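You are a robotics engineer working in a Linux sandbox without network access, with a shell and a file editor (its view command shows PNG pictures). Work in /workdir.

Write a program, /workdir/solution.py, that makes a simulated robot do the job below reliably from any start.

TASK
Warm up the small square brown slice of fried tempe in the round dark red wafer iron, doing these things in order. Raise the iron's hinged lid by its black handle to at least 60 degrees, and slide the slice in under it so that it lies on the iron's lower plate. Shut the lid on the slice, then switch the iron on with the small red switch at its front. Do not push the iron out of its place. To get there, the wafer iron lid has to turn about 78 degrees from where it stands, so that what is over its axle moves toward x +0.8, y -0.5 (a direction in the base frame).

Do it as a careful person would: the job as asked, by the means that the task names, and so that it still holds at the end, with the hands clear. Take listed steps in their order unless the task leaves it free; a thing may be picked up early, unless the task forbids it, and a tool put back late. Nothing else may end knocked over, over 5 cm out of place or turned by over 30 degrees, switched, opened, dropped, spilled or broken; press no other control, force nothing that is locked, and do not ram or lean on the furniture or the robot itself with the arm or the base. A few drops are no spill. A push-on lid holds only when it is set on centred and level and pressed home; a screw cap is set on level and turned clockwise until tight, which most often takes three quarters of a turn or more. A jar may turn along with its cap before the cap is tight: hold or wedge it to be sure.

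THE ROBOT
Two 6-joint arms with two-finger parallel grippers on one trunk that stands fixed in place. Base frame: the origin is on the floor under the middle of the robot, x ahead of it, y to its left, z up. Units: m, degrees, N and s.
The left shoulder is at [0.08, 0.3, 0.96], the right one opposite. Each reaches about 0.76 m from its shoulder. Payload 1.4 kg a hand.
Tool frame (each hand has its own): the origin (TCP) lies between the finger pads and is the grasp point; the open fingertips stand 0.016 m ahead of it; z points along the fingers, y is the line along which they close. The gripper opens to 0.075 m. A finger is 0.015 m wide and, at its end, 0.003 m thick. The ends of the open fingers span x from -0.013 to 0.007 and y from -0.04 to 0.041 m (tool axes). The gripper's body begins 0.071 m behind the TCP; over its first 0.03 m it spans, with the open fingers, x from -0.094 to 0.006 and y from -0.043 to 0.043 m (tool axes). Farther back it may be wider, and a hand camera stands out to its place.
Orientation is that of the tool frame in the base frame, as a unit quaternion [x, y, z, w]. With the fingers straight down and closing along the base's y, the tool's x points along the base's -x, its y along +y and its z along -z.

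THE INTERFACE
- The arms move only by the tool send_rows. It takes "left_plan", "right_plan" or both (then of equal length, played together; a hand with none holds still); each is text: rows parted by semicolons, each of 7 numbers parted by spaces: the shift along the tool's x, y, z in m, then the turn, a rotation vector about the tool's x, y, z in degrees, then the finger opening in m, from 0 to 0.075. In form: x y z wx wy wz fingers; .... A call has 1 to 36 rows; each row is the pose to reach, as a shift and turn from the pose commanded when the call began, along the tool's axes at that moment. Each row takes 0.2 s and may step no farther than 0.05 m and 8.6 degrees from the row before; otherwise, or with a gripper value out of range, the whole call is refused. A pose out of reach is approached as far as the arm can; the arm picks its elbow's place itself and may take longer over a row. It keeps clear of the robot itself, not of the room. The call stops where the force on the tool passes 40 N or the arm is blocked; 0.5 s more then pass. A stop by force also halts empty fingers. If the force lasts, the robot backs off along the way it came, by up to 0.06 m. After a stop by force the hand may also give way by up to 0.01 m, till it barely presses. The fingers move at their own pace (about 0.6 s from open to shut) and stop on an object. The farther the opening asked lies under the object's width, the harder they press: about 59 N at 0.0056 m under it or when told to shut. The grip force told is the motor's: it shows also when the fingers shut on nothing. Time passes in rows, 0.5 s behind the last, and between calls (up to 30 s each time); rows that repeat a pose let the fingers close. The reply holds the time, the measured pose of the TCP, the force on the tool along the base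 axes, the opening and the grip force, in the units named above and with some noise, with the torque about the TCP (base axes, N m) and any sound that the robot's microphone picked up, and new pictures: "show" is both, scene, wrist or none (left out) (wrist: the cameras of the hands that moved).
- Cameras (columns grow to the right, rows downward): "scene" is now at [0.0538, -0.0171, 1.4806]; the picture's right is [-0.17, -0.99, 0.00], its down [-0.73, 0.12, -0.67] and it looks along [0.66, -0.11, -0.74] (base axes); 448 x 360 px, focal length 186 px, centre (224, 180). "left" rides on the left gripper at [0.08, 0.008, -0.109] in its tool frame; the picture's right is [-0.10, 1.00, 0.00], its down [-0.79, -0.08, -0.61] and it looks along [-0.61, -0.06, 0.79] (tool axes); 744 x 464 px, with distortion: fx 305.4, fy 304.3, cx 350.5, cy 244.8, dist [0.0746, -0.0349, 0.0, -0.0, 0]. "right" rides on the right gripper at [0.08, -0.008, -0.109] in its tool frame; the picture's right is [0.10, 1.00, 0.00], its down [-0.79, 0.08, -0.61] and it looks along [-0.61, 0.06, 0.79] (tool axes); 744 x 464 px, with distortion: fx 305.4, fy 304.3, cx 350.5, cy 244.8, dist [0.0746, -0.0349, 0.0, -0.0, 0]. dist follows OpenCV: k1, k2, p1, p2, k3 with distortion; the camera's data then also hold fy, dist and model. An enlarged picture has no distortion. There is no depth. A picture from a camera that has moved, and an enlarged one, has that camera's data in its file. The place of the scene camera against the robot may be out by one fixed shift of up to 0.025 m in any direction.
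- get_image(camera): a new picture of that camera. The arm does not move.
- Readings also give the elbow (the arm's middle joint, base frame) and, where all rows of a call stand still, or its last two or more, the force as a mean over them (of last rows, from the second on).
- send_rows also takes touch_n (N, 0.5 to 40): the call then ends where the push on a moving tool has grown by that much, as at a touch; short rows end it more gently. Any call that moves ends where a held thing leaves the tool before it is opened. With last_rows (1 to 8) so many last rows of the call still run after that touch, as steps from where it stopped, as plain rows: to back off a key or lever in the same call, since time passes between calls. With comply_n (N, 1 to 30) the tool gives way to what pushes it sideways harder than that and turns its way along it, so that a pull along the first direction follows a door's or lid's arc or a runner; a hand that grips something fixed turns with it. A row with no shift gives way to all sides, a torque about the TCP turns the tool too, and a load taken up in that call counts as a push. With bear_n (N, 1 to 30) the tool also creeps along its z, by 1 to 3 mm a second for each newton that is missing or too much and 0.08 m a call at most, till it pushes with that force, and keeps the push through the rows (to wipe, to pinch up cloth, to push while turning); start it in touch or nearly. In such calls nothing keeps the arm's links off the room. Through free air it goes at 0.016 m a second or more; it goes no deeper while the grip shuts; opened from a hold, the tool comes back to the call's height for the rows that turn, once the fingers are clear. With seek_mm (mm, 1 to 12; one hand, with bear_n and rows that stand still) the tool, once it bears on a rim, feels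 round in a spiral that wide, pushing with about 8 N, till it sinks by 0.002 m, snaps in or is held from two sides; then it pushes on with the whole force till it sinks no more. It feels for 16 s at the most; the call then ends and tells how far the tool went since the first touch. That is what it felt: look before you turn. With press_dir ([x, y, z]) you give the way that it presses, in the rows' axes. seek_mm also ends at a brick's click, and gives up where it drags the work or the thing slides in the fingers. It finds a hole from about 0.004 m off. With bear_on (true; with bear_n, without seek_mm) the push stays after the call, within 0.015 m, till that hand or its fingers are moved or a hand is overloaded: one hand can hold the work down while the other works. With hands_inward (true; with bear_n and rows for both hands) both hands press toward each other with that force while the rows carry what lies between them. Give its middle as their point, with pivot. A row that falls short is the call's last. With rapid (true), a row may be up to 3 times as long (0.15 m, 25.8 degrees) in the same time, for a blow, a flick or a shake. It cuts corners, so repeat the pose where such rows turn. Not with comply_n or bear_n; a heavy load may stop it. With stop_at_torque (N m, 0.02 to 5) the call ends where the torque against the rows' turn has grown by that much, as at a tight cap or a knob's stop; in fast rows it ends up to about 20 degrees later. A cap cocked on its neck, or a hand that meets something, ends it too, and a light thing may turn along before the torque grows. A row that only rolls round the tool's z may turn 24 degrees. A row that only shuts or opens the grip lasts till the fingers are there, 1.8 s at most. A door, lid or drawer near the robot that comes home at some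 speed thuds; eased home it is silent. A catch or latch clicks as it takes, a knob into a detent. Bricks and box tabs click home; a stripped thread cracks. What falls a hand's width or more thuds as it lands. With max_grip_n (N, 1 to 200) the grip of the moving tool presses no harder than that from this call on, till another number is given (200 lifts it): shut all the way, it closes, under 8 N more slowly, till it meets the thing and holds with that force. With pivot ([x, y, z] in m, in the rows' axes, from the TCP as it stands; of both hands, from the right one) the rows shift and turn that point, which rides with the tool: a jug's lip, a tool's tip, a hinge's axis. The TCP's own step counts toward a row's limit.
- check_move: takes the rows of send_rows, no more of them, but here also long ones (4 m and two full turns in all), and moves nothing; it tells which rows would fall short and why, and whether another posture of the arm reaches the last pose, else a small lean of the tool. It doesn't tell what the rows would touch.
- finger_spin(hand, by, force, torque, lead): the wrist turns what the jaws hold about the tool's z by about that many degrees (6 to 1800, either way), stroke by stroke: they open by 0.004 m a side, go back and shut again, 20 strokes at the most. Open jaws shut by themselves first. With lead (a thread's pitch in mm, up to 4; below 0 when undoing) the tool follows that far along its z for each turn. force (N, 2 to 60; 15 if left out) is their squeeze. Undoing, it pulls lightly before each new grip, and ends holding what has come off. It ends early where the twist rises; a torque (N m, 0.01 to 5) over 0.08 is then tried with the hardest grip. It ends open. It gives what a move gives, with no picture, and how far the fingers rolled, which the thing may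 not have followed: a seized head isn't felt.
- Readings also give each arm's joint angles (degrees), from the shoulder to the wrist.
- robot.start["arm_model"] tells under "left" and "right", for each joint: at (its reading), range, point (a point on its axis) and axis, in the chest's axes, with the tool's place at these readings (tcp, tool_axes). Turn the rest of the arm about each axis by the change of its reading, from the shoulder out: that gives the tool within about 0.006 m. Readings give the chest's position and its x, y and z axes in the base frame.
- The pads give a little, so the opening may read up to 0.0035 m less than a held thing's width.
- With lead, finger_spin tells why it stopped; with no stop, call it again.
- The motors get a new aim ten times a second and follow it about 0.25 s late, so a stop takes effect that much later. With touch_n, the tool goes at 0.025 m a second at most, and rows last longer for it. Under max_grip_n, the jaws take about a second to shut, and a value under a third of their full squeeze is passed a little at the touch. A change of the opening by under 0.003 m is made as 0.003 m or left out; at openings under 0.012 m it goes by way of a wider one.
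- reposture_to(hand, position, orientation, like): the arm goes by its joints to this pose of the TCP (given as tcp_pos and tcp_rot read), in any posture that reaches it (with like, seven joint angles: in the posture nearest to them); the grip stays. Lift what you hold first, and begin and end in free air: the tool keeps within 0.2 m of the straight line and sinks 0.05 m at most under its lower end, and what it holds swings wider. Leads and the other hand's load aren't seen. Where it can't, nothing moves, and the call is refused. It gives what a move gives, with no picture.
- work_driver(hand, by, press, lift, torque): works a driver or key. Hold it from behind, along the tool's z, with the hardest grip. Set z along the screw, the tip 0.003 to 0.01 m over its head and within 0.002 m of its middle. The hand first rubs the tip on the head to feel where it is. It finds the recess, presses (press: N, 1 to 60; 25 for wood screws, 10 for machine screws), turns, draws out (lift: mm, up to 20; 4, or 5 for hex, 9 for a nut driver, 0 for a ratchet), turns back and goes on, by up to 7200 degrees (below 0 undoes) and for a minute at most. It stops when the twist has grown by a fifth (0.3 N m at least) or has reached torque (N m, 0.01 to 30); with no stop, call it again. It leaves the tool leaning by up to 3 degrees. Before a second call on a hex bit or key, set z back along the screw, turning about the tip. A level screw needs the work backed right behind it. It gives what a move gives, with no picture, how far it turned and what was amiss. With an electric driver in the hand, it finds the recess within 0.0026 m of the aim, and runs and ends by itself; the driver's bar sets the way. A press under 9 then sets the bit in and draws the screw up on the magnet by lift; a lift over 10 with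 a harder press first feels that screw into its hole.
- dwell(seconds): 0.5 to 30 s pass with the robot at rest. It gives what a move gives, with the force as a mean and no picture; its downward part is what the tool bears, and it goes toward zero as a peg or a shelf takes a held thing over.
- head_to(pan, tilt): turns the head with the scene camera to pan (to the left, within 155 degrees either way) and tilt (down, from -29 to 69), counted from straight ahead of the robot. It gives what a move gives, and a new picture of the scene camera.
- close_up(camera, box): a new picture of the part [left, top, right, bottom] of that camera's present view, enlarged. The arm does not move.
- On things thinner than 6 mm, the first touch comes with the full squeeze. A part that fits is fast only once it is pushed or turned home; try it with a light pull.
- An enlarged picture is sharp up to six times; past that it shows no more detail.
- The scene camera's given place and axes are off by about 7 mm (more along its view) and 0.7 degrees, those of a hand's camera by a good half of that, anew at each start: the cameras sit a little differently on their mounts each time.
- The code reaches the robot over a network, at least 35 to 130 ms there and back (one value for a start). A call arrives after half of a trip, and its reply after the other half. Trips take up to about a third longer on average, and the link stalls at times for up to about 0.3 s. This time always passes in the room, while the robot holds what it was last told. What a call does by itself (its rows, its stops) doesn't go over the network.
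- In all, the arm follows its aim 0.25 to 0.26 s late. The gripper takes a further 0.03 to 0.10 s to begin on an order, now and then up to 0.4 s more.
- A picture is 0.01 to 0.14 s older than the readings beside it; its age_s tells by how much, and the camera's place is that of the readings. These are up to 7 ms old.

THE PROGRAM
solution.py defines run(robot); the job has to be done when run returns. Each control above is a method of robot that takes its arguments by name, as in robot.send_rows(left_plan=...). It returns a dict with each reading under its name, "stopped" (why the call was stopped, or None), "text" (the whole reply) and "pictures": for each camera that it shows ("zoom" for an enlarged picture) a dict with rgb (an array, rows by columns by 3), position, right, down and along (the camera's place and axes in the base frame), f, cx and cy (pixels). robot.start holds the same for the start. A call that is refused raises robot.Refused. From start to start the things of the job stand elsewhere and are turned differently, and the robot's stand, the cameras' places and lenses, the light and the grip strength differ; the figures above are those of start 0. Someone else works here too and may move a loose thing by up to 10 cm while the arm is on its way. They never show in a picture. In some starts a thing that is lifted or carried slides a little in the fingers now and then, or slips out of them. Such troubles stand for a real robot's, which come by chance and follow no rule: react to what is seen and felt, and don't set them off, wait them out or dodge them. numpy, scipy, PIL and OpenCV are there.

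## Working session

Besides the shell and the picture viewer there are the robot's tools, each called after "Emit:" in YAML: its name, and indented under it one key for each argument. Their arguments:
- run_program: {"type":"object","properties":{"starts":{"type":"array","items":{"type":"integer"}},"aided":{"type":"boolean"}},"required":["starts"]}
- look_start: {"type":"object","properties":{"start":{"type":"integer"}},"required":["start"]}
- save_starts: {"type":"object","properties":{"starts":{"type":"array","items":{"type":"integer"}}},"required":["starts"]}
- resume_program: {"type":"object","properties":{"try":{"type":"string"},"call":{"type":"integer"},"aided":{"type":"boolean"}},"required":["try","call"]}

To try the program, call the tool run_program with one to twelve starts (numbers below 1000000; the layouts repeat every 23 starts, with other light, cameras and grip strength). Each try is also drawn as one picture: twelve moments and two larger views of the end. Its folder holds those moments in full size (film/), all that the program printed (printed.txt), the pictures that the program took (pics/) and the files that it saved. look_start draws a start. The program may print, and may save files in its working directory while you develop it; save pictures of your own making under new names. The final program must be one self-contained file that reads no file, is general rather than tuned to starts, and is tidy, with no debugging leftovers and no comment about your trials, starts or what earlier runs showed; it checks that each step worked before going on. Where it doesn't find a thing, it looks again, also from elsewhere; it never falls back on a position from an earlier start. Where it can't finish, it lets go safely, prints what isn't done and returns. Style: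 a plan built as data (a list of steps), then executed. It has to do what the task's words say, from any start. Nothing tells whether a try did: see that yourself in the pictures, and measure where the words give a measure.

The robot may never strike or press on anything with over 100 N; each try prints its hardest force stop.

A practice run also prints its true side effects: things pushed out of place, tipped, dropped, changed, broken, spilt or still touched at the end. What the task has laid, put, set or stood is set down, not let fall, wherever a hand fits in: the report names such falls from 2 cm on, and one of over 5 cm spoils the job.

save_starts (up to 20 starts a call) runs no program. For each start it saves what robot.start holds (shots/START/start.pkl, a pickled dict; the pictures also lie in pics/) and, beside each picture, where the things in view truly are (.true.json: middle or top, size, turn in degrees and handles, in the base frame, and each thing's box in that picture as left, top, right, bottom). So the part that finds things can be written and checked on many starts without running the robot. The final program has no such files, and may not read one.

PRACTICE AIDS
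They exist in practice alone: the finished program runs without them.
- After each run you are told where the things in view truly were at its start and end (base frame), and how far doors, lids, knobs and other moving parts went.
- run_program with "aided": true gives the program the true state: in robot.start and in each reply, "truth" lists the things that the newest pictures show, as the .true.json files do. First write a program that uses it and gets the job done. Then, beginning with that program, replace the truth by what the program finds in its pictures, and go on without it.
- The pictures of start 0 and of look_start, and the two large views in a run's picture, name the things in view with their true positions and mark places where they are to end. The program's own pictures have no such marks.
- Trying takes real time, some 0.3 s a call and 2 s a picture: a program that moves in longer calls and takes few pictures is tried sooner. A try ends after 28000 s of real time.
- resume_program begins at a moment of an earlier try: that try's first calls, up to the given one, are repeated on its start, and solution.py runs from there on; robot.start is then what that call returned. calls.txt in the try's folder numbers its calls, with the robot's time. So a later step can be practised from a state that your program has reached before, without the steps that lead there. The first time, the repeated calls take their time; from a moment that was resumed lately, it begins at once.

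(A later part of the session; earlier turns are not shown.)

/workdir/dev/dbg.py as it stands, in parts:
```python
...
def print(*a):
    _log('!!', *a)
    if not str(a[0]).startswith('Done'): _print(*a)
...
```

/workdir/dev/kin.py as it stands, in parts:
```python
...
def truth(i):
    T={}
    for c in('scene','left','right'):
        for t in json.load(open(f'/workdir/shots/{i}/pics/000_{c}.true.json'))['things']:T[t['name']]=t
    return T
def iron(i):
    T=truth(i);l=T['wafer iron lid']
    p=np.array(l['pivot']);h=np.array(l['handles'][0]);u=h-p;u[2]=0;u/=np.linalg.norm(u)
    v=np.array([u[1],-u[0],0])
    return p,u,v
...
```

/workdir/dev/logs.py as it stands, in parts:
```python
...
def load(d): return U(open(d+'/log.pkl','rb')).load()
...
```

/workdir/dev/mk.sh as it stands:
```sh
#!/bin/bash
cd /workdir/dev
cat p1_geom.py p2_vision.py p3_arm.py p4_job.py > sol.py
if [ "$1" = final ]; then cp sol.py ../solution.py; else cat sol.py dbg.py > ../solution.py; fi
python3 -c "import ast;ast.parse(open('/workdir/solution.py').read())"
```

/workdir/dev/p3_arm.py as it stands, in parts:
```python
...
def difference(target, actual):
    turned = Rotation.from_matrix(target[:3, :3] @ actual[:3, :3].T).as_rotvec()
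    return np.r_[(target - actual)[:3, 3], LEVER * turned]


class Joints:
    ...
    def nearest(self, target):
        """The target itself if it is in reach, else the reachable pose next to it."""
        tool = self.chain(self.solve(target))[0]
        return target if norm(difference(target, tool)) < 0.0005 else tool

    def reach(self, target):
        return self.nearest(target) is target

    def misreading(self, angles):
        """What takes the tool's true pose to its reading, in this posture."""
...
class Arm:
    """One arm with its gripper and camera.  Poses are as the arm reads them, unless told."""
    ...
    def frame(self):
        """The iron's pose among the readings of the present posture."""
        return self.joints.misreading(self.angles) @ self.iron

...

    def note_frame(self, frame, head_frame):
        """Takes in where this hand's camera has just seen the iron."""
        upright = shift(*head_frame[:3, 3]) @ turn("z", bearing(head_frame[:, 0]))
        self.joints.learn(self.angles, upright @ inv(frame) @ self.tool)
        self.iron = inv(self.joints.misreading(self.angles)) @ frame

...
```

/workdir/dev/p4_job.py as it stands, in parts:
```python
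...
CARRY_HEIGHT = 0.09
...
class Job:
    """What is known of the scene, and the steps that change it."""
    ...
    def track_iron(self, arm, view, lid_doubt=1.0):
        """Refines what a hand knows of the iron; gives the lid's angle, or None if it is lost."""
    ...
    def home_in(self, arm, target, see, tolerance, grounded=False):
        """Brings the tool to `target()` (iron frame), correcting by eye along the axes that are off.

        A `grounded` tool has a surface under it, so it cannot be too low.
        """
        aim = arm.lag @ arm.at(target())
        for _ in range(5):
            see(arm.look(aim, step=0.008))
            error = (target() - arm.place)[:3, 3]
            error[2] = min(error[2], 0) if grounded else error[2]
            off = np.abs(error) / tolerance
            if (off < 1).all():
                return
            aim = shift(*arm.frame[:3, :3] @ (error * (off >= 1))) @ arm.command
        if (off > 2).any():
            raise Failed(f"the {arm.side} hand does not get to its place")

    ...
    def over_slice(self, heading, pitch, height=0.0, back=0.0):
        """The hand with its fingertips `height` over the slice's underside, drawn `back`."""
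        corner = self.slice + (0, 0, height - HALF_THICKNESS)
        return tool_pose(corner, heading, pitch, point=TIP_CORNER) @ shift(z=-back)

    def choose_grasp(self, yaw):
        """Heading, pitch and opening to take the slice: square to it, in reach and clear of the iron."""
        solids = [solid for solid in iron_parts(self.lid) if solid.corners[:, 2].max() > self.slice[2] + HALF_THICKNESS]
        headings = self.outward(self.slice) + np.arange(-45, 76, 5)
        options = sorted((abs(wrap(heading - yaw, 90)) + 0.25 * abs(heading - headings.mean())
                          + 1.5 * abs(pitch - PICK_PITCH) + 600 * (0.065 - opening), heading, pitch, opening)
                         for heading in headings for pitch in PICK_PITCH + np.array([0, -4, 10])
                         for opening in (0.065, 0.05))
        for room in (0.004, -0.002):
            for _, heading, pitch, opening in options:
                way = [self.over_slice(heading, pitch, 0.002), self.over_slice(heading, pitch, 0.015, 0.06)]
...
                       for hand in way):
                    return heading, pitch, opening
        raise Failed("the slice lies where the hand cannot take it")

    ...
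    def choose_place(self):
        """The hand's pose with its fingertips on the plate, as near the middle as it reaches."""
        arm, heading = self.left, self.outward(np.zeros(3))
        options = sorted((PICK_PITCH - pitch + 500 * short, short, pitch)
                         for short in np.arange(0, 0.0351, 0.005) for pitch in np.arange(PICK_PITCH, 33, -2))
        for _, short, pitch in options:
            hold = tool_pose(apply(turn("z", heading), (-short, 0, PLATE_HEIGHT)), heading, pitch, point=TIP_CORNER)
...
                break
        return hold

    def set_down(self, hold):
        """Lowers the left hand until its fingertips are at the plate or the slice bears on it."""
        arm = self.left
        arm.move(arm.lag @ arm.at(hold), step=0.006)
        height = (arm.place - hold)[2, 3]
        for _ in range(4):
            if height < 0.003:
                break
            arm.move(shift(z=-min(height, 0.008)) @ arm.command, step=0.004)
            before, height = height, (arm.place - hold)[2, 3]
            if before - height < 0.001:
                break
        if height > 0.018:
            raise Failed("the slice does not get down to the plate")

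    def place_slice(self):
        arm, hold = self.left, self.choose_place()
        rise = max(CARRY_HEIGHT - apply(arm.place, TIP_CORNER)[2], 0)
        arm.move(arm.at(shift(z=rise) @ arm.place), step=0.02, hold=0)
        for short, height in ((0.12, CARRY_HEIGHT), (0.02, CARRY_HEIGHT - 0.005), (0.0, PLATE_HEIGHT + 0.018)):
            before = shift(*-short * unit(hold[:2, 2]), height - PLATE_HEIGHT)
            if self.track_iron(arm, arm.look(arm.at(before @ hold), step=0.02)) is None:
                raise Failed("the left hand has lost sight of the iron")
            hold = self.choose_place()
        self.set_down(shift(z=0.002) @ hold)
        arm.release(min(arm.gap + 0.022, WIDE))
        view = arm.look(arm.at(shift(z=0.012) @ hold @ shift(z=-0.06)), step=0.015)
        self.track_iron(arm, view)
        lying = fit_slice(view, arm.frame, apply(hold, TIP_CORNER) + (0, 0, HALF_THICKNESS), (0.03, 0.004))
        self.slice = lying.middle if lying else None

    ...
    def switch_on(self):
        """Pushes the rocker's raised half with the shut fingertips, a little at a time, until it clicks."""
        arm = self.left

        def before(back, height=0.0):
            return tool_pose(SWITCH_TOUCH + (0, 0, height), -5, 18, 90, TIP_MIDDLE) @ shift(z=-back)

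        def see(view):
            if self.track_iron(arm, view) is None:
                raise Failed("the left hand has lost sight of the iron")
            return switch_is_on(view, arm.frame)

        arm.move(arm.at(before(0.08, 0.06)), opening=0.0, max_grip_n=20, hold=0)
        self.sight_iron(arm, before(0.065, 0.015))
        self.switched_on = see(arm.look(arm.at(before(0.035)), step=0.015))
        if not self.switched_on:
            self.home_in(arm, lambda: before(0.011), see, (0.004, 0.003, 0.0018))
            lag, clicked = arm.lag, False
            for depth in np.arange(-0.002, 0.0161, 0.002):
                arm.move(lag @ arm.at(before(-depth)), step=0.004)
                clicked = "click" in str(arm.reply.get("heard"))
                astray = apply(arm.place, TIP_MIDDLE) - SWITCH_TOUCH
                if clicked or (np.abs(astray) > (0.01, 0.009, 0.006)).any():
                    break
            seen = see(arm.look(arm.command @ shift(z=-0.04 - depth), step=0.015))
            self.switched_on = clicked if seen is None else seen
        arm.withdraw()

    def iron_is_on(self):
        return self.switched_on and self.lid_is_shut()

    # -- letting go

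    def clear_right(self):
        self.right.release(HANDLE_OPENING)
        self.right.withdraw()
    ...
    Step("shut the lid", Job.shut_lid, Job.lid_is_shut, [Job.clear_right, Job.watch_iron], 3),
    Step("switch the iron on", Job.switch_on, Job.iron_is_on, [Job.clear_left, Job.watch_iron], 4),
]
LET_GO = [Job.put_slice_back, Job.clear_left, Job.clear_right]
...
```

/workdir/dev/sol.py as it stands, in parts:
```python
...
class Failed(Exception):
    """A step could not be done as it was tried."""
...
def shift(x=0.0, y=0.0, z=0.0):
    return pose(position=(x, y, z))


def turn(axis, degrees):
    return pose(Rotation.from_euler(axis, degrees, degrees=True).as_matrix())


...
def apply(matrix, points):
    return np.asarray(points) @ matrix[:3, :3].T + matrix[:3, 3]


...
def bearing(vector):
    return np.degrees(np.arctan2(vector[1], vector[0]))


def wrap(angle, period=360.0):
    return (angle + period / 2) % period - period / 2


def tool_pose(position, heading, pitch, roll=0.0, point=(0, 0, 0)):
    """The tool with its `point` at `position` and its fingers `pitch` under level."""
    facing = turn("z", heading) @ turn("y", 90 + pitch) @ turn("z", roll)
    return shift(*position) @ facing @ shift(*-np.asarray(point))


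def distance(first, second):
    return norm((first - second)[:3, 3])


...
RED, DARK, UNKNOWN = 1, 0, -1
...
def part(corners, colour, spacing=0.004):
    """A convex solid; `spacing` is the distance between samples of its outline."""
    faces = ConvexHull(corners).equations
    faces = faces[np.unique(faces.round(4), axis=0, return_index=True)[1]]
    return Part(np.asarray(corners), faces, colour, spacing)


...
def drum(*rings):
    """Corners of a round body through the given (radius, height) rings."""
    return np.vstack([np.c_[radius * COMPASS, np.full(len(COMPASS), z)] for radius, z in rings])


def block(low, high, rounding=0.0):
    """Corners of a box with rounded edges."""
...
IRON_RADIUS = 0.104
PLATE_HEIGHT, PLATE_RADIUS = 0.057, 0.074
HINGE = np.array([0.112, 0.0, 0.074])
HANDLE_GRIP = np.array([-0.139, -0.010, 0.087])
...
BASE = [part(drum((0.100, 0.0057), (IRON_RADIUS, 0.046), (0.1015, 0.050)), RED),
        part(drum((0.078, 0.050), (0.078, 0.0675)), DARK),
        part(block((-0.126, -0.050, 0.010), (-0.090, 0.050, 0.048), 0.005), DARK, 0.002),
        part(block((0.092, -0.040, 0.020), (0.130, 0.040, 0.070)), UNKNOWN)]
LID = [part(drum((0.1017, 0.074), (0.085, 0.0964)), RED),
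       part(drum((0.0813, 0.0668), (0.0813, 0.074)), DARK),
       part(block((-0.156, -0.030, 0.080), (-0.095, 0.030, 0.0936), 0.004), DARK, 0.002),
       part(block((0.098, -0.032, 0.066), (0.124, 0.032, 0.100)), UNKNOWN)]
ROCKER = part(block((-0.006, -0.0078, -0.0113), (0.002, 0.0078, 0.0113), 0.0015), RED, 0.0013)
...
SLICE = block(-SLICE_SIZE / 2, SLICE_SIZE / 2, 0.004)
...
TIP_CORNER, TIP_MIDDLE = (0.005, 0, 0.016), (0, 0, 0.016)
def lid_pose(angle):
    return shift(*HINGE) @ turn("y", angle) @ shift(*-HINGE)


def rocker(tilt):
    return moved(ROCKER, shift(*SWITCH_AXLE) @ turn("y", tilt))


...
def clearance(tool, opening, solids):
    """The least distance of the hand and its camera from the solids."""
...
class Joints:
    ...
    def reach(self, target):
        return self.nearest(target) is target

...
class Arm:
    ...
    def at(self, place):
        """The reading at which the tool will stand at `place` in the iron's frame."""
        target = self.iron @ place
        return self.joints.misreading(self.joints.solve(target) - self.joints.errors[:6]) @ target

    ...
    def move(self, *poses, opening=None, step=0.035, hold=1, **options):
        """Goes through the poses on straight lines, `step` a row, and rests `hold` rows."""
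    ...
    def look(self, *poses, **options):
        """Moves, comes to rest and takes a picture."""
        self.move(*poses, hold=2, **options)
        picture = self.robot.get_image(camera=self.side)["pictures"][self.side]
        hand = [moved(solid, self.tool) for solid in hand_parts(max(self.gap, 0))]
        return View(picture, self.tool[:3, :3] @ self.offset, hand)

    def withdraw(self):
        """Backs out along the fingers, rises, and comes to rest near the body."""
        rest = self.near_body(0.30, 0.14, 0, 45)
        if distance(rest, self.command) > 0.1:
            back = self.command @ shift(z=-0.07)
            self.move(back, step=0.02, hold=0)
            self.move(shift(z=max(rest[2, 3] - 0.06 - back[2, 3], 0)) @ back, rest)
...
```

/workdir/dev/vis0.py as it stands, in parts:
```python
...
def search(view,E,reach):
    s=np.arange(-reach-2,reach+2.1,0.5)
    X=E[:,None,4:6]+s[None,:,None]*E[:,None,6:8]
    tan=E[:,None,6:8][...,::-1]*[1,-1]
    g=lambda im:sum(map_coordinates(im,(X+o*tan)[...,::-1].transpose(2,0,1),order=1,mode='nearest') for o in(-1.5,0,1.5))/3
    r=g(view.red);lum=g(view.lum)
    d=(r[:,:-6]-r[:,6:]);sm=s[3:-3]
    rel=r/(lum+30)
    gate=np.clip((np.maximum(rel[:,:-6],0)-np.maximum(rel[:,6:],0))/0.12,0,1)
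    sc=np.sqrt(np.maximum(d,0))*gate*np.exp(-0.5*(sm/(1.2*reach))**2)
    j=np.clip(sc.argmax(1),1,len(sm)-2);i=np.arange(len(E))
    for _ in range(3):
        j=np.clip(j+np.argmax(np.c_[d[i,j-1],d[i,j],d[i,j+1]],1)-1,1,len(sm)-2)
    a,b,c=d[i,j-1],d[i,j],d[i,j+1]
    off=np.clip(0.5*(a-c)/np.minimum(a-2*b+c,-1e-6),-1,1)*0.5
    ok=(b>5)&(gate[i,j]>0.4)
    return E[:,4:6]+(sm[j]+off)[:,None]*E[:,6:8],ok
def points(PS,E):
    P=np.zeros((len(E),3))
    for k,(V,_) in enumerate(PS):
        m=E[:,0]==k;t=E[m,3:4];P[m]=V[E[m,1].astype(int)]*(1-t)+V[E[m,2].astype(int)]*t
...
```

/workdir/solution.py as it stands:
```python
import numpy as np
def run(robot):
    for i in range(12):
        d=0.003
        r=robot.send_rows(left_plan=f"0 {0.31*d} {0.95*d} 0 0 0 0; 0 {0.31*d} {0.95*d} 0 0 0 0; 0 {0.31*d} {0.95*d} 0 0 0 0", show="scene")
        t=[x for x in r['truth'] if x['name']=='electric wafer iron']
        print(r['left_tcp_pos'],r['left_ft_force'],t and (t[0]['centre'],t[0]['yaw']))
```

Emit:
resume_program:
  try: "014_start108"
  call: 73
  aided: true

```text
start 108: the program ran to its end; ended at 129 s after 12 calls; force stops 0; side effects: wafer iron switch is still touched; picture: runs/015_start108/film.png
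truly, at the start (base frame, m): wafer iron lid middle [0.536, -0.133, 0.952], turned to -0.0 degrees (shut 0.0, open 100.0); fried tempe slice middle [0.521, 0.077, 0.874], turned -61.0 degrees; wafer iron switch middle [0.433, -0.054, 0.897], turned to -12.0 degrees (shut -12.0, open 12.0); sauce bowl middle [0.508, 0.375, 0.897], turned -89.0 degrees; batter jug middle [0.516, -0.424, 0.918], turned -149.0 degrees; enamel milk cup middle [0.485, 0.496, 0.906], turned -89.0 degrees; electric wafer iron middle [0.54, -0.135, 0.901], turned -119.0 degrees
truly, at the end (base frame, m): wafer iron lid middle [0.559, -0.146, 0.952], turned to -0.0 degrees (shut 0.0, open 100.0); fried tempe slice middle [0.563, -0.147, 0.93], turned -137.0 degrees; wafer iron switch middle [0.463, -0.058, 0.899], turned to 12.0 degrees (shut -12.0, open 12.0); electric wafer iron middle [0.563, -0.149, 0.901], turned -124.0 degrees; batter jug middle [0.516, -0.424, 0.918], turned -149.0 degrees; peanut mill crank middle [0.753, 0.12, 0.989], turned to 0.0 degrees (shut 0.0, open 360.0); sauce bowl middle [0.508, 0.375, 0.897], turned -89.0 degrees
truly, parts that move: wafer iron lid turns from 0 (shut) to 100 (open) degrees: -0 at the start, -0 to 76 on the way, -0 at the end; wafer iron switch turns from -12 (shut) to 12 (open) degrees: -12 at the start, -12 to 12 on the way, 12 at the end; peanut mill crank turns from 0 (shut) to 360 (open) degrees: 0 at the start, 0 to 0 on the way, 0 at the end
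[0.412, -0.0439, 0.9324] [-9.5, 7.6, 4.4] ([0.54, -0.133, 0.901], -120.0)
[0.4136, -0.0445, 0.9322] [-11.9, 8.2, 4.2] ([0.541, -0.134, 0.901], -120.0)
[0.4163, -0.0451, 0.9326] [-11.4, 9.1, 5.6] ([0.543, -0.135, 0.901], -121.0)
[0.4186, -0.0458, 0.9326] [-11.5, 9.7, 4.7] ([0.545, -0.137, 0.901], -121.0)
[0.4208, -0.0464, 0.9329] [-12.9, 9.8, 4.6] ([0.547, -0.138, 0.901], -121.0)
[0.4233, -0.0478, 0.9329] [-13.4, 9.8, 5.4] ([0.549, -0.139, 0.901], -122.0)
[0.4263, -0.0487, 0.9332] [-11.4, 10.2, 5.5] ([0.551, -0.141, 0.901], -122.0)
[0.4284, -0.0503, 0.9334] [-13.0, 9.6, 5.4] ([0.553, -0.142, 0.901], -122.0)
[0.4312, -0.0513, 0.9334] [-12.8, 10.1, 4.5] ([0.555, -0.144, 0.901], -123.0)
[0.434, -0.0526, 0.9334] [-13.7, 10.6, 5.7] ([0.558, -0.145, 0.901], -123.0)
[0.4366, -0.0536, 0.9333] [-13.7, 11.0, 6.3] ([0.56, -0.147, 0.901], -123.0)
[0.4397, -0.0545, 0.9334] [-13.4, 11.5, 5.8] ([0.563, -0.149, 0.901], -124.0)
```

```bash
cd /workdir/dev; python3 - <<'E'
s=open('p1_geom.py').read()
def rep(a,b,n=1):
    global s
    assert s.count(a)==n,(a,s.count(a))
    s=s.replace(a,b)
def repfn(name,nxt,new):
    global s
    i=s.index("    def "+name+"(");j=s.index(nxt,i+10)
    s=s[:i]+new+s[j:]
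rep("       part(block((0.098, -0.032, 0.066)","       part(block((-0.110, -0.034, 0.073), (-0.090, 0.034, 0.084)), UNKNOWN),\n       part(block((0.098, -0.032, 0.066)")
rep("PLATE_HEIGHT, PLATE_RADIUS = 0.057, 0.074\n","PLATE_HEIGHT, PLATE_RADIUS, LID_TOP = 0.057, 0.074, 0.0964\n")
rep("(0.085, 0.0964)","(0.085, LID_TOP)")
open('p1_geom.py','w').write(s)
s=open('p4_job.py').read()
rep("""        for _ in range(5):
            seen = self.track_iron(arm, arm.look(), lid_doubt=6)
            self.lid = self.lid if seen is None else seen
            if self.lid < 2:
                break
            drop = min(self.lid - 0.5, 7)
            arm.move(arm.frame @ lid_pose(-drop) @ inv(arm.frame) @ arm.command, step=0.007)
            self.lid -= drop
""","""        for _ in range(3):
            seen = self.track_iron(arm, arm.look(), lid_doubt=6)
            self.lid = self.lid if seen is None else seen
            if self.lid < 0.6:
                break
            drop = min(self.lid + 0.5, 10)
            arm.move(arm.frame @ lid_pose(-drop) @ inv(arm.frame) @ arm.command, step=0.004)
            self.lid = max(self.lid - drop, 0)
""")
rep("""        for short, height in ((0.12, CARRY_HEIGHT), (0.02, CARRY_HEIGHT - 0.005), (0.0, PLATE_HEIGHT + 0.018)):
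""","""        for short, height in ((0.12, CARRY_HEIGHT), (0.025, CARRY_HEIGHT - 0.005)):
""")
rep("""        arm.move(arm.lag @ arm.at(hold), step=0.006)
""","""        arm.move(arm.at(shift(z=0.016) @ hold), step=0.015)
        arm.move(arm.lag @ arm.at(hold), step=0.006)
""")
rep("(0.004, 0.003, 0.0018))","(0.004, 0.003, 0.0024))")
rep("np.arange(-0.002, 0.0161, 0.002)","np.arange(-0.002, 0.0181, 0.002)")
rep("(np.abs(astray) > (0.01, 0.009, 0.006))","(np.abs(astray) > (0.006, 0.009, 0.007))")
rep("""        arm.withdraw()

    def iron_is_on""","""        arm.withdraw()
        self.right.withdraw()

    def steady_iron(self):
        \"\"\"Bears on the lid with the right hand, so that a stiff switch cannot push the iron away.\"\"\"
        for height, step in ((0.05, 0.035), (-0.022, 0.008)):
            self.right.move(self.right.at(tool_pose((0, -0.02, LID_TOP + height), 55, 62, point=TIP_MIDDLE)), step=step)

    def iron_is_on""")
rep("""Job.iron_is_on, [Job.clear_left, Job.watch_iron], 4),""","""Job.iron_is_on,
         [Job.clear_left, Job.clear_right, Job.watch_iron, Job.steady_iron], 4),""")
open('p4_job.py','w').write(s)
E
./mk.sh; cat > t5.py <<'E'
from sol import *
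import pickle,kin,time,sys
np.set_printoptions(precision=0,suppress=True,linewidth=200)
def frame_true(i):
    p,u,v=kin.iron(i);return shift(p[0],p[1],0.868)@turn('z',bearing(-u))@shift(-0.112)
class R:pass
rng=np.random.default_rng(0)
for i in range(23):
    r=R();r.start=pickle.load(open(f'../shots/{i}/start.pkl','rb'));j=Job(r);F=frame_true(i);j.left.iron=j.right.iron=F
    L,A=j.left,j.right;T=kin.truth(i);sl=T['fried tempe slice'];j.lid=77;s0=apply(inv(F),sl['centre'])
    st=[A.joints.reach(F@tool_pose((0, -0.02, LID_TOP + h), 55, 62, point=TIP_MIDDLE)) for h in(.05,-.022)]
    bowl=[part(drum((0.04,0),(0.07,0.057))+apply(inv(F),[*T['sauce bowl']['centre'][:2],0.868]),0)]
    out=[]
    for a in range(0,360,30):
        j.slice=s0+apply(turn('z',a),(0.1,0,0));yaw=rng.uniform(0,90)
        cs=np.c_[apply(shift(*j.slice)@turn('z',yaw),SLICE),np.ones(len(SLICE))]
        if min((cs@b.faces.T).max(1).min() for b in BASE+[rocker(-12)])<0.005: out.append('in');continue
        try:
            hd,p,o=j.choose_grasp(yaw);c=min(clearance(h,o,bowl) for h in(j.over_slice(hd,p,.002),j.over_slice(hd,p,.015,.06)))
            out.append('%d'%abs(wrap(hd-yaw,90))+('' if p==46 else 'p%d'%p)+('' if o>.06 else 'o')+('B%.0f'%(c*1000) if c<0.02 else ''))
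        except Failed: out.append('FAIL%s'%(j.slice[:2]*1000))
    print(i,all(st),s0[:2]*1000,' '.join(out),flush=True)
E
time python3 t5.py
```

```text
0 True [-118.  172.] 2 0 0 0 2 0 3 0 1 39p42 in 44p42o
1 False [-129.  174.] 3 2 0 1 0 0 0 2 3 28 in 12p42o
2 False [-150.  181.] 6 0 1 1 3 1 1 2 0 0 3p42 0o
3 False [-146.  163.] 4 0 0 0 0 0 2 1 0 6p42 in 11p42
4 False [-142.  165.] 0 1 0 1 2 0 0 1 0 3p42 in 37p42o
5 False [-144.  159.] 0 0 1 2 2 0 0 1 1 in in in
6 True [-111.  159.] 6 0 0 0 3 0 1 0 3 in in in
7 True [-109.  164.] 19p42 1p42 2B19 0 1 0 1 1 2 in in in
8 False [-129.  176.] 2 2 0 1 0 1 1 2 2 1 in 38p42
9 False [-146.  166.] 1 0 0 0 2 2 0 1 1 2p42o in 38
10 False [-136.  162.] 2 0 0 0 0 1 0 1 0 22 in in
11 True [-120.  175.] 1 0 1 0 1 1 0 1 1 in in 28
12 True [-116.  162.] FAIL[-16. 162.] 5p42 1 1B19 0 0 1 0 2 in in in
13 True [-151.  180.] 0 0 2 2 1 0 2 1 0 1o 12 1p42
14 False [-112.  169.] 3 1 0 0 2 2 0 3 0 in in in
15 False [-135.  166.] 2 2 1 3 1 0 3 1 0 2 in in
16 True [-117.  177.] 9 0 2 2 3 0 0 1 1 19 in 25
17 False [-137.  154.] 27 10p42 1 0 1 3 2 2 1 in in in
18 False [-141.  162.] 1 2 1 2 1 0 2 0 0 0 in 24p42
19 True [-135.  175.] 3 0 1 1 0 0 2 1 1 4 1o 39p42
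20 False [-109.  158.] 3 0 0 0 0 1 0 0 1 in in in
21 True [-160.  180.] 0 0 1 0 0 2 0 0 3 0 0o 0
22 False [-117.  178.] 2 2 0 2 0 0 0 1 2 19p42 in 33p42o
real	0m17.053s
user	0m16.946s
sys	0m0.120s
```

```bash
cd /workdir/dev; python3 - <<'E'
s=open('p4_job.py').read()
def rep(a,b,n=1):
    global s
    assert s.count(a)==n,(a,s.count(a))
    s=s.replace(a,b)
rep("55, 62, point","55, 50, point")
rep("""        for room in (0.004, -0.002):
            for _, heading, pitch, opening in options:
                way = [self.over_slice(heading, pitch, 0.002), self.over_slice(heading, pitch, 0.015, 0.06)]
                if all(clearance(hand, opening, solids) > room and self.left.joints.reach(self.left.at(hand))
                       for hand in way):
""","""        for room, short in ((0.004, 0.001), (-0.002, 0.012)):
            for _, heading, pitch, opening in options:
                way = [self.over_slice(heading, pitch, 0.002), self.over_slice(heading, pitch, 0.015, 0.06)]
                if all(clearance(hand, opening, solids) > room and self.left.shortfall(hand) < short for hand in way):
""")
rep("if arm.joints.reach(arm.at(shift(z=0.02) @ hold)):","if arm.shortfall(shift(z=0.02) @ hold) < 0.001:")
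open('p4_job.py','w').write(s)
s=open('p3_arm.py').read()
rep('''    def reach(self, target):
        return self.nearest(target) is target

''','')
rep('''    def note_frame(''','''    def shortfall(self, place):
        """By how much the tool fails to reach `place` in the iron's frame."""
        target = self.at(place)
        return norm(difference(target, self.joints.nearest(target)))

    def note_frame(''')
open('p3_arm.py','w').write(s)
s=open('t5.py').read()
rep("A.joints.reach(F@tool_pose((0, -0.02, LID_TOP + h), 55, 62, point=TIP_MIDDLE))","A.shortfall(tool_pose((0, -0.02, LID_TOP + h), 55, 50, point=TIP_MIDDLE))<.001")
open('t5.py','w').write(s)
E
cat > sab.py <<'E'


# ---- development only: stands in for mishaps, to exercise the recovery paths
_MODES = MODES
_send0 = Arm._send
def _send_sab(s, rows, **o):
    st = _STATE
    if 'rng' not in st:
        st['rng'] = np.random.default_rng(int(abs(sum(s.robot.start['left_ft_force']) + sum(s.robot.start['left_tcp_pos']) * 7) * 1e5))
        st['drop'] = st['rng'].uniform(*DROP); st['way'] = 0; st['lid'] = st['rng'].uniform(0.08, 0.6); st['rway'] = 0
    key = 'way' if s.side == 'left' else 'rway'; lim = 'drop' if s.side == 'left' else 'lid'
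    if s.least_gap and lim in _MODES and st[lim] is not None:
        prev = s.command
        for i, r in enumerate(rows):
            st[key] += distance(prev, r); prev = r
            if st[key] > st[lim]:
                print('sabotage', lim, round(st[lim], 3)); st[lim] = None
                _send0(s, rows[:i + 1], **o)
                if s.side == 'right': return 'made-up stop'
                s.opening = 0.05; _send0(s, [s.command] * 2); s.opening = 0.0; _send0(s, [s.command] * 6)
                return 'the held thing left the tool'
    return _send0(s, rows, **o)
Arm._send = _send_sab
if 'switch' in _MODES:
    _hi = Job.home_in
    def _hi2(s, arm, target, see, tol, grounded=False):
        if not grounded and 'sw' not in _STATE:
            _STATE['sw'] = 1; raise Failed('sabotage switch')
        return _hi(s, arm, target, see, tol, grounded)
    Job.home_in = _hi2
E
cat > sab.sh <<'E'
#!/bin/bash
cd /workdir/dev; ./mk.sh; sed "s/= MODES/= '$1'/; s/(\*DROP)/(${2:-0.03,0.36})/" sab.py >> ../solution.py
E
chmod +x sab.sh; ./sab.sh "drop switch"; python3 t5.py | grep -n "False\|FAIL"
```

```text
(no output)
```

Emit:
run_program:
  starts: [116,117,119,120,121,136]
  aided: true

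```text
start 116: the program ran to its end; ended at 186 s after 117 calls; force stops 0; side effects: fried tempe tipped; picture: runs/016_start116/film.png
truly, at the start (base frame, m): wafer iron lid middle [0.562, -0.065, 0.952], turned to -0.0 degrees (shut 0.0, open 100.0); fried tempe slice middle [0.521, 0.145, 0.874], turned 9.0 degrees; wafer iron switch middle [0.454, 0.007, 0.897], turned to -12.0 degrees (shut -12.0, open 12.0); batter jug middle [0.561, -0.357, 0.918], turned -145.0 degrees; sauce bowl middle [0.5, 0.44, 0.897], turned -85.0 degrees; electric wafer iron middle [0.566, -0.067, 0.901], turned -115.0 degrees; enamel milk cup middle [0.47, 0.559, 0.906], turned -85.0 degrees; utensil top drawer middle [0.668, -0.544, 0.678], slid to 0.0 (shut 0.0, open 0.384); blender speed dial middle [0.672, -0.639, 0.953], turned to 0.0 degrees (shut 0.0, open 120.0)
truly, at the end (base frame, m): wafer iron lid middle [0.561, -0.064, 0.952], turned to 0.0 degrees (shut 0.0, open 100.0); wafer iron switch middle [0.455, 0.009, 0.899], turned to 12.0 degrees (shut -12.0, open 12.0); sauce bowl middle [0.5, 0.44, 0.897], turned -85.0 degrees; batter jug middle [0.561, -0.357, 0.918], turned -145.0 degrees; electric wafer iron middle [0.566, -0.066, 0.901], turned -116.0 degrees; peanut mill crank middle [0.762, 0.201, 0.989], turned to 0.0 degrees (shut 0.0, open 360.0)
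truly, parts that move: wafer iron lid turns from 0 (shut) to 100 (open) degrees: -0 at the start, -0 to 75.1 on the way, 0 at the end; wafer iron switch turns from -12 (shut) to 12 (open) degrees: -12 at the start, -12 to 12 on the way, 12 at the end; utensil top drawer slides from 0 (shut) to 384 (open) mm: 0 at the start, 0 to 0 on the way, 0 at the end; blender speed dial turns from 0 (shut) to 120 (open) degrees: 0 at the start, 0 to 0 on the way, 0 at the end; peanut mill crank turns from 0 (shut) to 360 (open) degrees: 0 at the start, 0 to 0 on the way, 0 at the end
sabotage drop 0.225
  the left hand lost its hold
  sabotage switch

start 117: the program ran to its end; ended at 163 s after 201 calls; force stops 0; side effects: fried tempe tipped; fried tempe on the floor; fried tempe was dropped, not set down; picture: runs/016_start117/film.png
truly, at the start (base frame, m): wafer iron lid middle [0.558, -0.043, 0.952], turned to -0.0 degrees (shut 0.0, open 100.0); fried tempe slice middle [0.523, 0.187, 0.874], turned 176.0 degrees; wafer iron switch middle [0.458, 0.039, 0.897], turned to -12.0 degrees (shut -12.0, open 12.0); sauce bowl middle [0.544, 0.466, 0.897], turned -90.0 degrees; batter jug middle [0.53, -0.333, 0.918], turned -150.0 degrees; enamel milk cup middle [0.525, 0.588, 0.906], turned -90.0 degrees; electric wafer iron middle [0.562, -0.045, 0.901], turned -120.0 degrees; peanut mill crank middle [0.783, 0.203, 0.989], turned to 0.0 degrees (shut 0.0, open 360.0); utensil top drawer middle [0.619, -0.53, 0.678], slid to 0.0 (shut 0.0, open 0.384); tray cupboard left door middle [0.442, 0.296, 0.442], turned to 0.0 degrees (shut 0.0, open 110.0)
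truly, at the end (base frame, m): wafer iron lid middle [0.642, -0.092, 1.056], turned to 76.1 degrees (shut 0.0, open 100.0); fried tempe slice middle [0.296, 0.375, 0.006], turned -40.0 degrees; wafer iron top [0.561, -0.044, 0.925], turned -120.0 degrees; wafer iron switch middle [0.458, 0.039, 0.897], turned to -12.0 degrees (shut -12.0, open 12.0); batter jug middle [0.53, -0.333, 0.918], turned -150.0 degrees; sauce bowl middle [0.544, 0.466, 0.897], turned -90.0 degrees; electric wafer iron middle [0.562, -0.045, 0.901], turned -120.0 degrees; enamel milk cup middle [0.525, 0.588, 0.906], turned -90.0 degrees; blender speed dial middle [0.614, -0.625, 0.953], turned to 0.0 degrees (shut 0.0, open 120.0); peanut mill crank middle [0.783, 0.203, 0.989], turned to 0.0 degrees (shut 0.0, open 360.0)
truly, parts that move: wafer iron lid turns from 0 (shut) to 100 (open) degrees: -0 at the start, -0 to 76.1 on the way, 76.1 at the end; wafer iron switch turns from -12 (shut) to 12 (open) degrees: -12 at the start, -12 to -12 on the way, -12 at the end; peanut mill crank turns from 0 (shut) to 360 (open) degrees: 0 at the start, 0 to 0 on the way, 0 at the end; utensil top drawer slides from 0 (shut) to 384 (open) mm: 0 at the start, 0 to 0 on the way, 0 at the end; tray cupboard left door turns from 0 (shut) to 110 (open) degrees: 0 at the start, 0 to 0 on the way, 0 at the end; blender speed dial turns from 0 (shut) to 120 (open) degrees: 0 at the start, 0 to 0 on the way, 0 at the end
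sabotage drop 0.231
  the left hand lost its hold
  the slice is not to be seen
  the slice is not to be seen
  the slice is not to be seen
  the slice is not to be seen
  the slice is not to be seen
  the slice is not to be seen
  the slice is not to be seen
Not done: lay the slice on the plate; shut the lid; switch the iron on.

start 119: the program ran to its end; ended at 221 s after 142 calls; force stops 0; side effects: none; picture: runs/016_start119/film.png
truly, at the start (base frame, m): wafer iron lid middle [0.549, -0.057, 0.952], turned to -0.0 degrees (shut 0.0, open 100.0); fried tempe slice middle [0.535, 0.158, 0.874], turned 90.0 degrees; wafer iron switch middle [0.457, 0.035, 0.897], turned to -12.0 degrees (shut -12.0, open 12.0); batter jug middle [0.49, -0.343, 0.918], turned -156.0 degrees; sauce bowl middle [0.589, 0.45, 0.897], turned -96.0 degrees; enamel milk cup middle [0.583, 0.573, 0.906], turned -96.0 degrees; electric wafer iron middle [0.553, -0.06, 0.901], turned -126.0 degrees; utensil top drawer middle [0.558, -0.548, 0.678], slid to 0.0 (shut 0.0, open 0.384); blender speed dial middle [0.543, -0.642, 0.953], turned to 0.0 degrees (shut 0.0, open 120.0); peanut mill crank middle [0.798, 0.163, 0.989], turned to 0.0 degrees (shut 0.0, open 360.0); tray cupboard left door middle [0.469, 0.292, 0.442], turned to 0.0 degrees (shut 0.0, open 110.0)
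truly, at the end (base frame, m): wafer iron lid middle [0.552, -0.059, 0.952], turned to -0.0 degrees (shut 0.0, open 100.0); wafer iron switch middle [0.462, 0.035, 0.899], turned to 12.0 degrees (shut -12.0, open 12.0); batter jug middle [0.49, -0.343, 0.918], turned -156.0 degrees; sauce bowl middle [0.589, 0.45, 0.897], turned -96.0 degrees; electric wafer iron middle [0.555, -0.062, 0.901], turned -127.0 degrees; enamel milk cup middle [0.583, 0.573, 0.906], turned -96.0 degrees; blender speed dial middle [0.543, -0.642, 0.953], turned to 0.0 degrees (shut 0.0, open 120.0); electric wafer iron cord middle [0.798, -0.261, 0.961]
truly, parts that move: wafer iron lid turns from 0 (shut) to 100 (open) degrees: -0 at the start, -0 to 77.3 on the way, -0 at the end; wafer iron switch turns from -12 (shut) to 12 (open) degrees: -12 at the start, -12 to 12 on the way, 12 at the end; utensil top drawer slides from 0 (shut) to 384 (open) mm: 0 at the start, 0 to 0 on the way, 0 at the end; blender speed dial turns from 0 (shut) to 120 (open) degrees: 0 at the start, 0 to 0 on the way, 0 at the end; peanut mill crank turns from 0 (shut) to 360 (open) degrees: 0 at the start, 0 to 0 on the way, 0 at the end; tray cupboard left door turns from 0 (shut) to 110 (open) degrees: 0 at the start, 0 to 0 on the way, 0 at the end
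sabotage drop 0.048
  the left hand lost its hold
  sabotage switch

start 120: the program ran to its end; ended at 190 s after 116 calls; force stops 0; side effects: fried tempe tipped; fried tempe slice was let fall 3 cm into its place; picture: runs/016_start120/film.png
truly, at the start (base frame, m): wafer iron lid middle [0.558, -0.094, 0.952], turned to -0.0 degrees (shut 0.0, open 100.0); fried tempe slice middle [0.501, 0.111, 0.874], turned -88.0 degrees; wafer iron switch middle [0.452, -0.02, 0.897], turned to -12.0 degrees (shut -12.0, open 12.0); batter jug middle [0.553, -0.385, 0.918], turned -146.0 degrees; sauce bowl middle [0.505, 0.412, 0.897], turned -86.0 degrees; electric wafer iron middle [0.563, -0.096, 0.901], turned -116.0 degrees; enamel milk cup middle [0.477, 0.532, 0.906], turned -86.0 degrees; utensil top drawer middle [0.657, -0.574, 0.678], slid to 0.0 (shut 0.0, open 0.384)
truly, at the end (base frame, m): wafer iron lid middle [0.558, -0.094, 0.952], turned to 0.0 degrees (shut 0.0, open 100.0); wafer iron switch middle [0.452, -0.019, 0.899], turned to 12.0 degrees (shut -12.0, open 12.0); sauce bowl middle [0.505, 0.412, 0.897], turned -86.0 degrees; batter jug middle [0.553, -0.385, 0.918], turned -146.0 degrees; electric wafer iron middle [0.563, -0.096, 0.901], turned -116.0 degrees; peanut mill crank middle [0.763, 0.169, 0.989], turned to 0.0 degrees (shut 0.0, open 360.0)
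truly, parts that move: wafer iron lid turns from 0 (shut) to 100 (open) degrees: -0 at the start, -0 to 76.7 on the way, 0 at the end; wafer iron switch turns from -12 (shut) to 12 (open) degrees: -12 at the start, -12 to 12 on the way, 12 at the end; utensil top drawer slides from 0 (shut) to 384 (open) mm: 0 at the start, 0 to 0 on the way, 0 at the end; peanut mill crank turns from 0 (shut) to 360 (open) degrees: 0 at the start, 0 to 0 on the way, 0 at the end
sabotage drop 0.26
  the left hand lost its hold
  sabotage switch

start 121: the program ran to its end; ended at 188 s after 205 calls; force stops 0; side effects: fried tempe on the floor; fried tempe was dropped, not set down; fried tempe slice was let fall 4 cm into its place; picture: runs/016_start121/film.png
truly, at the start (base frame, m): wafer iron lid middle [0.528, -0.125, 0.952], turned to -0.0 degrees (shut 0.0, open 100.0); fried tempe slice middle [0.511, 0.067, 0.874], turned -68.0 degrees; wafer iron switch middle [0.426, -0.045, 0.897], turned to -12.0 degrees (shut -12.0, open 12.0); sauce bowl middle [0.504, 0.383, 0.897], turned -89.0 degrees; batter jug middle [0.505, -0.416, 0.918], turned -149.0 degrees; enamel milk cup middle [0.483, 0.505, 0.906], turned -89.0 degrees; electric wafer iron middle [0.532, -0.127, 0.901], turned -119.0 degrees
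truly, at the end (base frame, m): wafer iron lid middle [0.614, -0.173, 1.056], turned to 77.0 degrees (shut 0.0, open 100.0); fried tempe slice middle [0.402, -0.022, 0.006], turned 134.0 degrees; wafer iron top [0.53, -0.126, 0.925], turned -119.0 degrees; wafer iron switch middle [0.426, -0.045, 0.897], turned to -12.0 degrees (shut -12.0, open 12.0); sauce bowl middle [0.504, 0.383, 0.897], turned -89.0 degrees; batter jug middle [0.505, -0.416, 0.918], turned -149.0 degrees; electric wafer iron middle [0.532, -0.127, 0.901], turned -119.0 degrees; enamel milk cup middle [0.483, 0.505, 0.906], turned -89.0 degrees; peanut mill crank middle [0.747, 0.125, 0.989], turned to 0.0 degrees (shut 0.0, open 360.0); electric wafer iron cord middle [0.799, -0.294, 0.963]
truly, parts that move: wafer iron lid turns from 0 (shut) to 100 (open) degrees: -0 at the start, -0 to 77 on the way, 77 at the end; wafer iron switch turns from -12 (shut) to 12 (open) degrees: -12 at the start, -12 to -12 on the way, -12 at the end; peanut mill crank turns from 0 (shut) to 360 (open) degrees: 0 at the start, 0 to 0 on the way, 0 at the end
sabotage drop 0.071
  the left hand lost its hold
  the left hand lost its hold
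  the slice is not to be seen
  the slice is not to be seen
  the slice is not to be seen
  the slice is not to be seen
  the slice is not to be seen
  the slice is not to be seen
Not done: lay the slice on the plate; shut the lid; switch the iron on.

start 136: the program ran to its end; ended at 216 s after 141 calls; force stops 0; side effects: none; picture: runs/016_start136/film.png
truly, at the start (base frame, m): wafer iron lid middle [0.536, -0.095, 0.952], turned to -0.0 degrees (shut 0.0, open 100.0); fried tempe slice middle [0.481, 0.137, 0.874], turned 91.0 degrees; wafer iron switch middle [0.432, -0.018, 0.897], turned to -12.0 degrees (shut -12.0, open 12.0); sauce bowl middle [0.499, 0.412, 0.897], turned -88.0 degrees; batter jug middle [0.521, -0.387, 0.918], turned -148.0 degrees; enamel milk cup middle [0.474, 0.533, 0.906], turned -88.0 degrees; electric wafer iron middle [0.54, -0.097, 0.901], turned -118.0 degrees
truly, at the end (base frame, m): wafer iron lid middle [0.536, -0.095, 0.952], turned to -0.0 degrees (shut 0.0, open 100.0); wafer iron switch middle [0.432, -0.018, 0.899], turned to 12.0 degrees (shut -12.0, open 12.0); batter jug middle [0.521, -0.387, 0.918], turned -148.0 degrees; sauce bowl middle [0.499, 0.412, 0.897], turned -88.0 degrees; enamel milk cup middle [0.474, 0.533, 0.906], turned -88.0 degrees; electric wafer iron middle [0.54, -0.097, 0.901], turned -118.0 degrees; peanut mill crank middle [0.749, 0.161, 0.989], turned to 0.0 degrees (shut 0.0, open 360.0)
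truly, parts that move: wafer iron lid turns from 0 (shut) to 100 (open) degrees: -0 at the start, -0 to 76.5 on the way, -0 at the end; wafer iron switch turns from -12 (shut) to 12 (open) degrees: -12 at the start, -12 to 12 on the way, 12 at the end; peanut mill crank turns from 0 (shut) to 360 (open) degrees: 0 at the start, 0 to 0 on the way, 0 at the end; blender speed dial turns from 0 (shut) to 120 (open) degrees: 0 at the start, 0 to 0 on the way, 0 at the end
sabotage drop 0.112
  the left hand lost its hold
  sabotage switch
```

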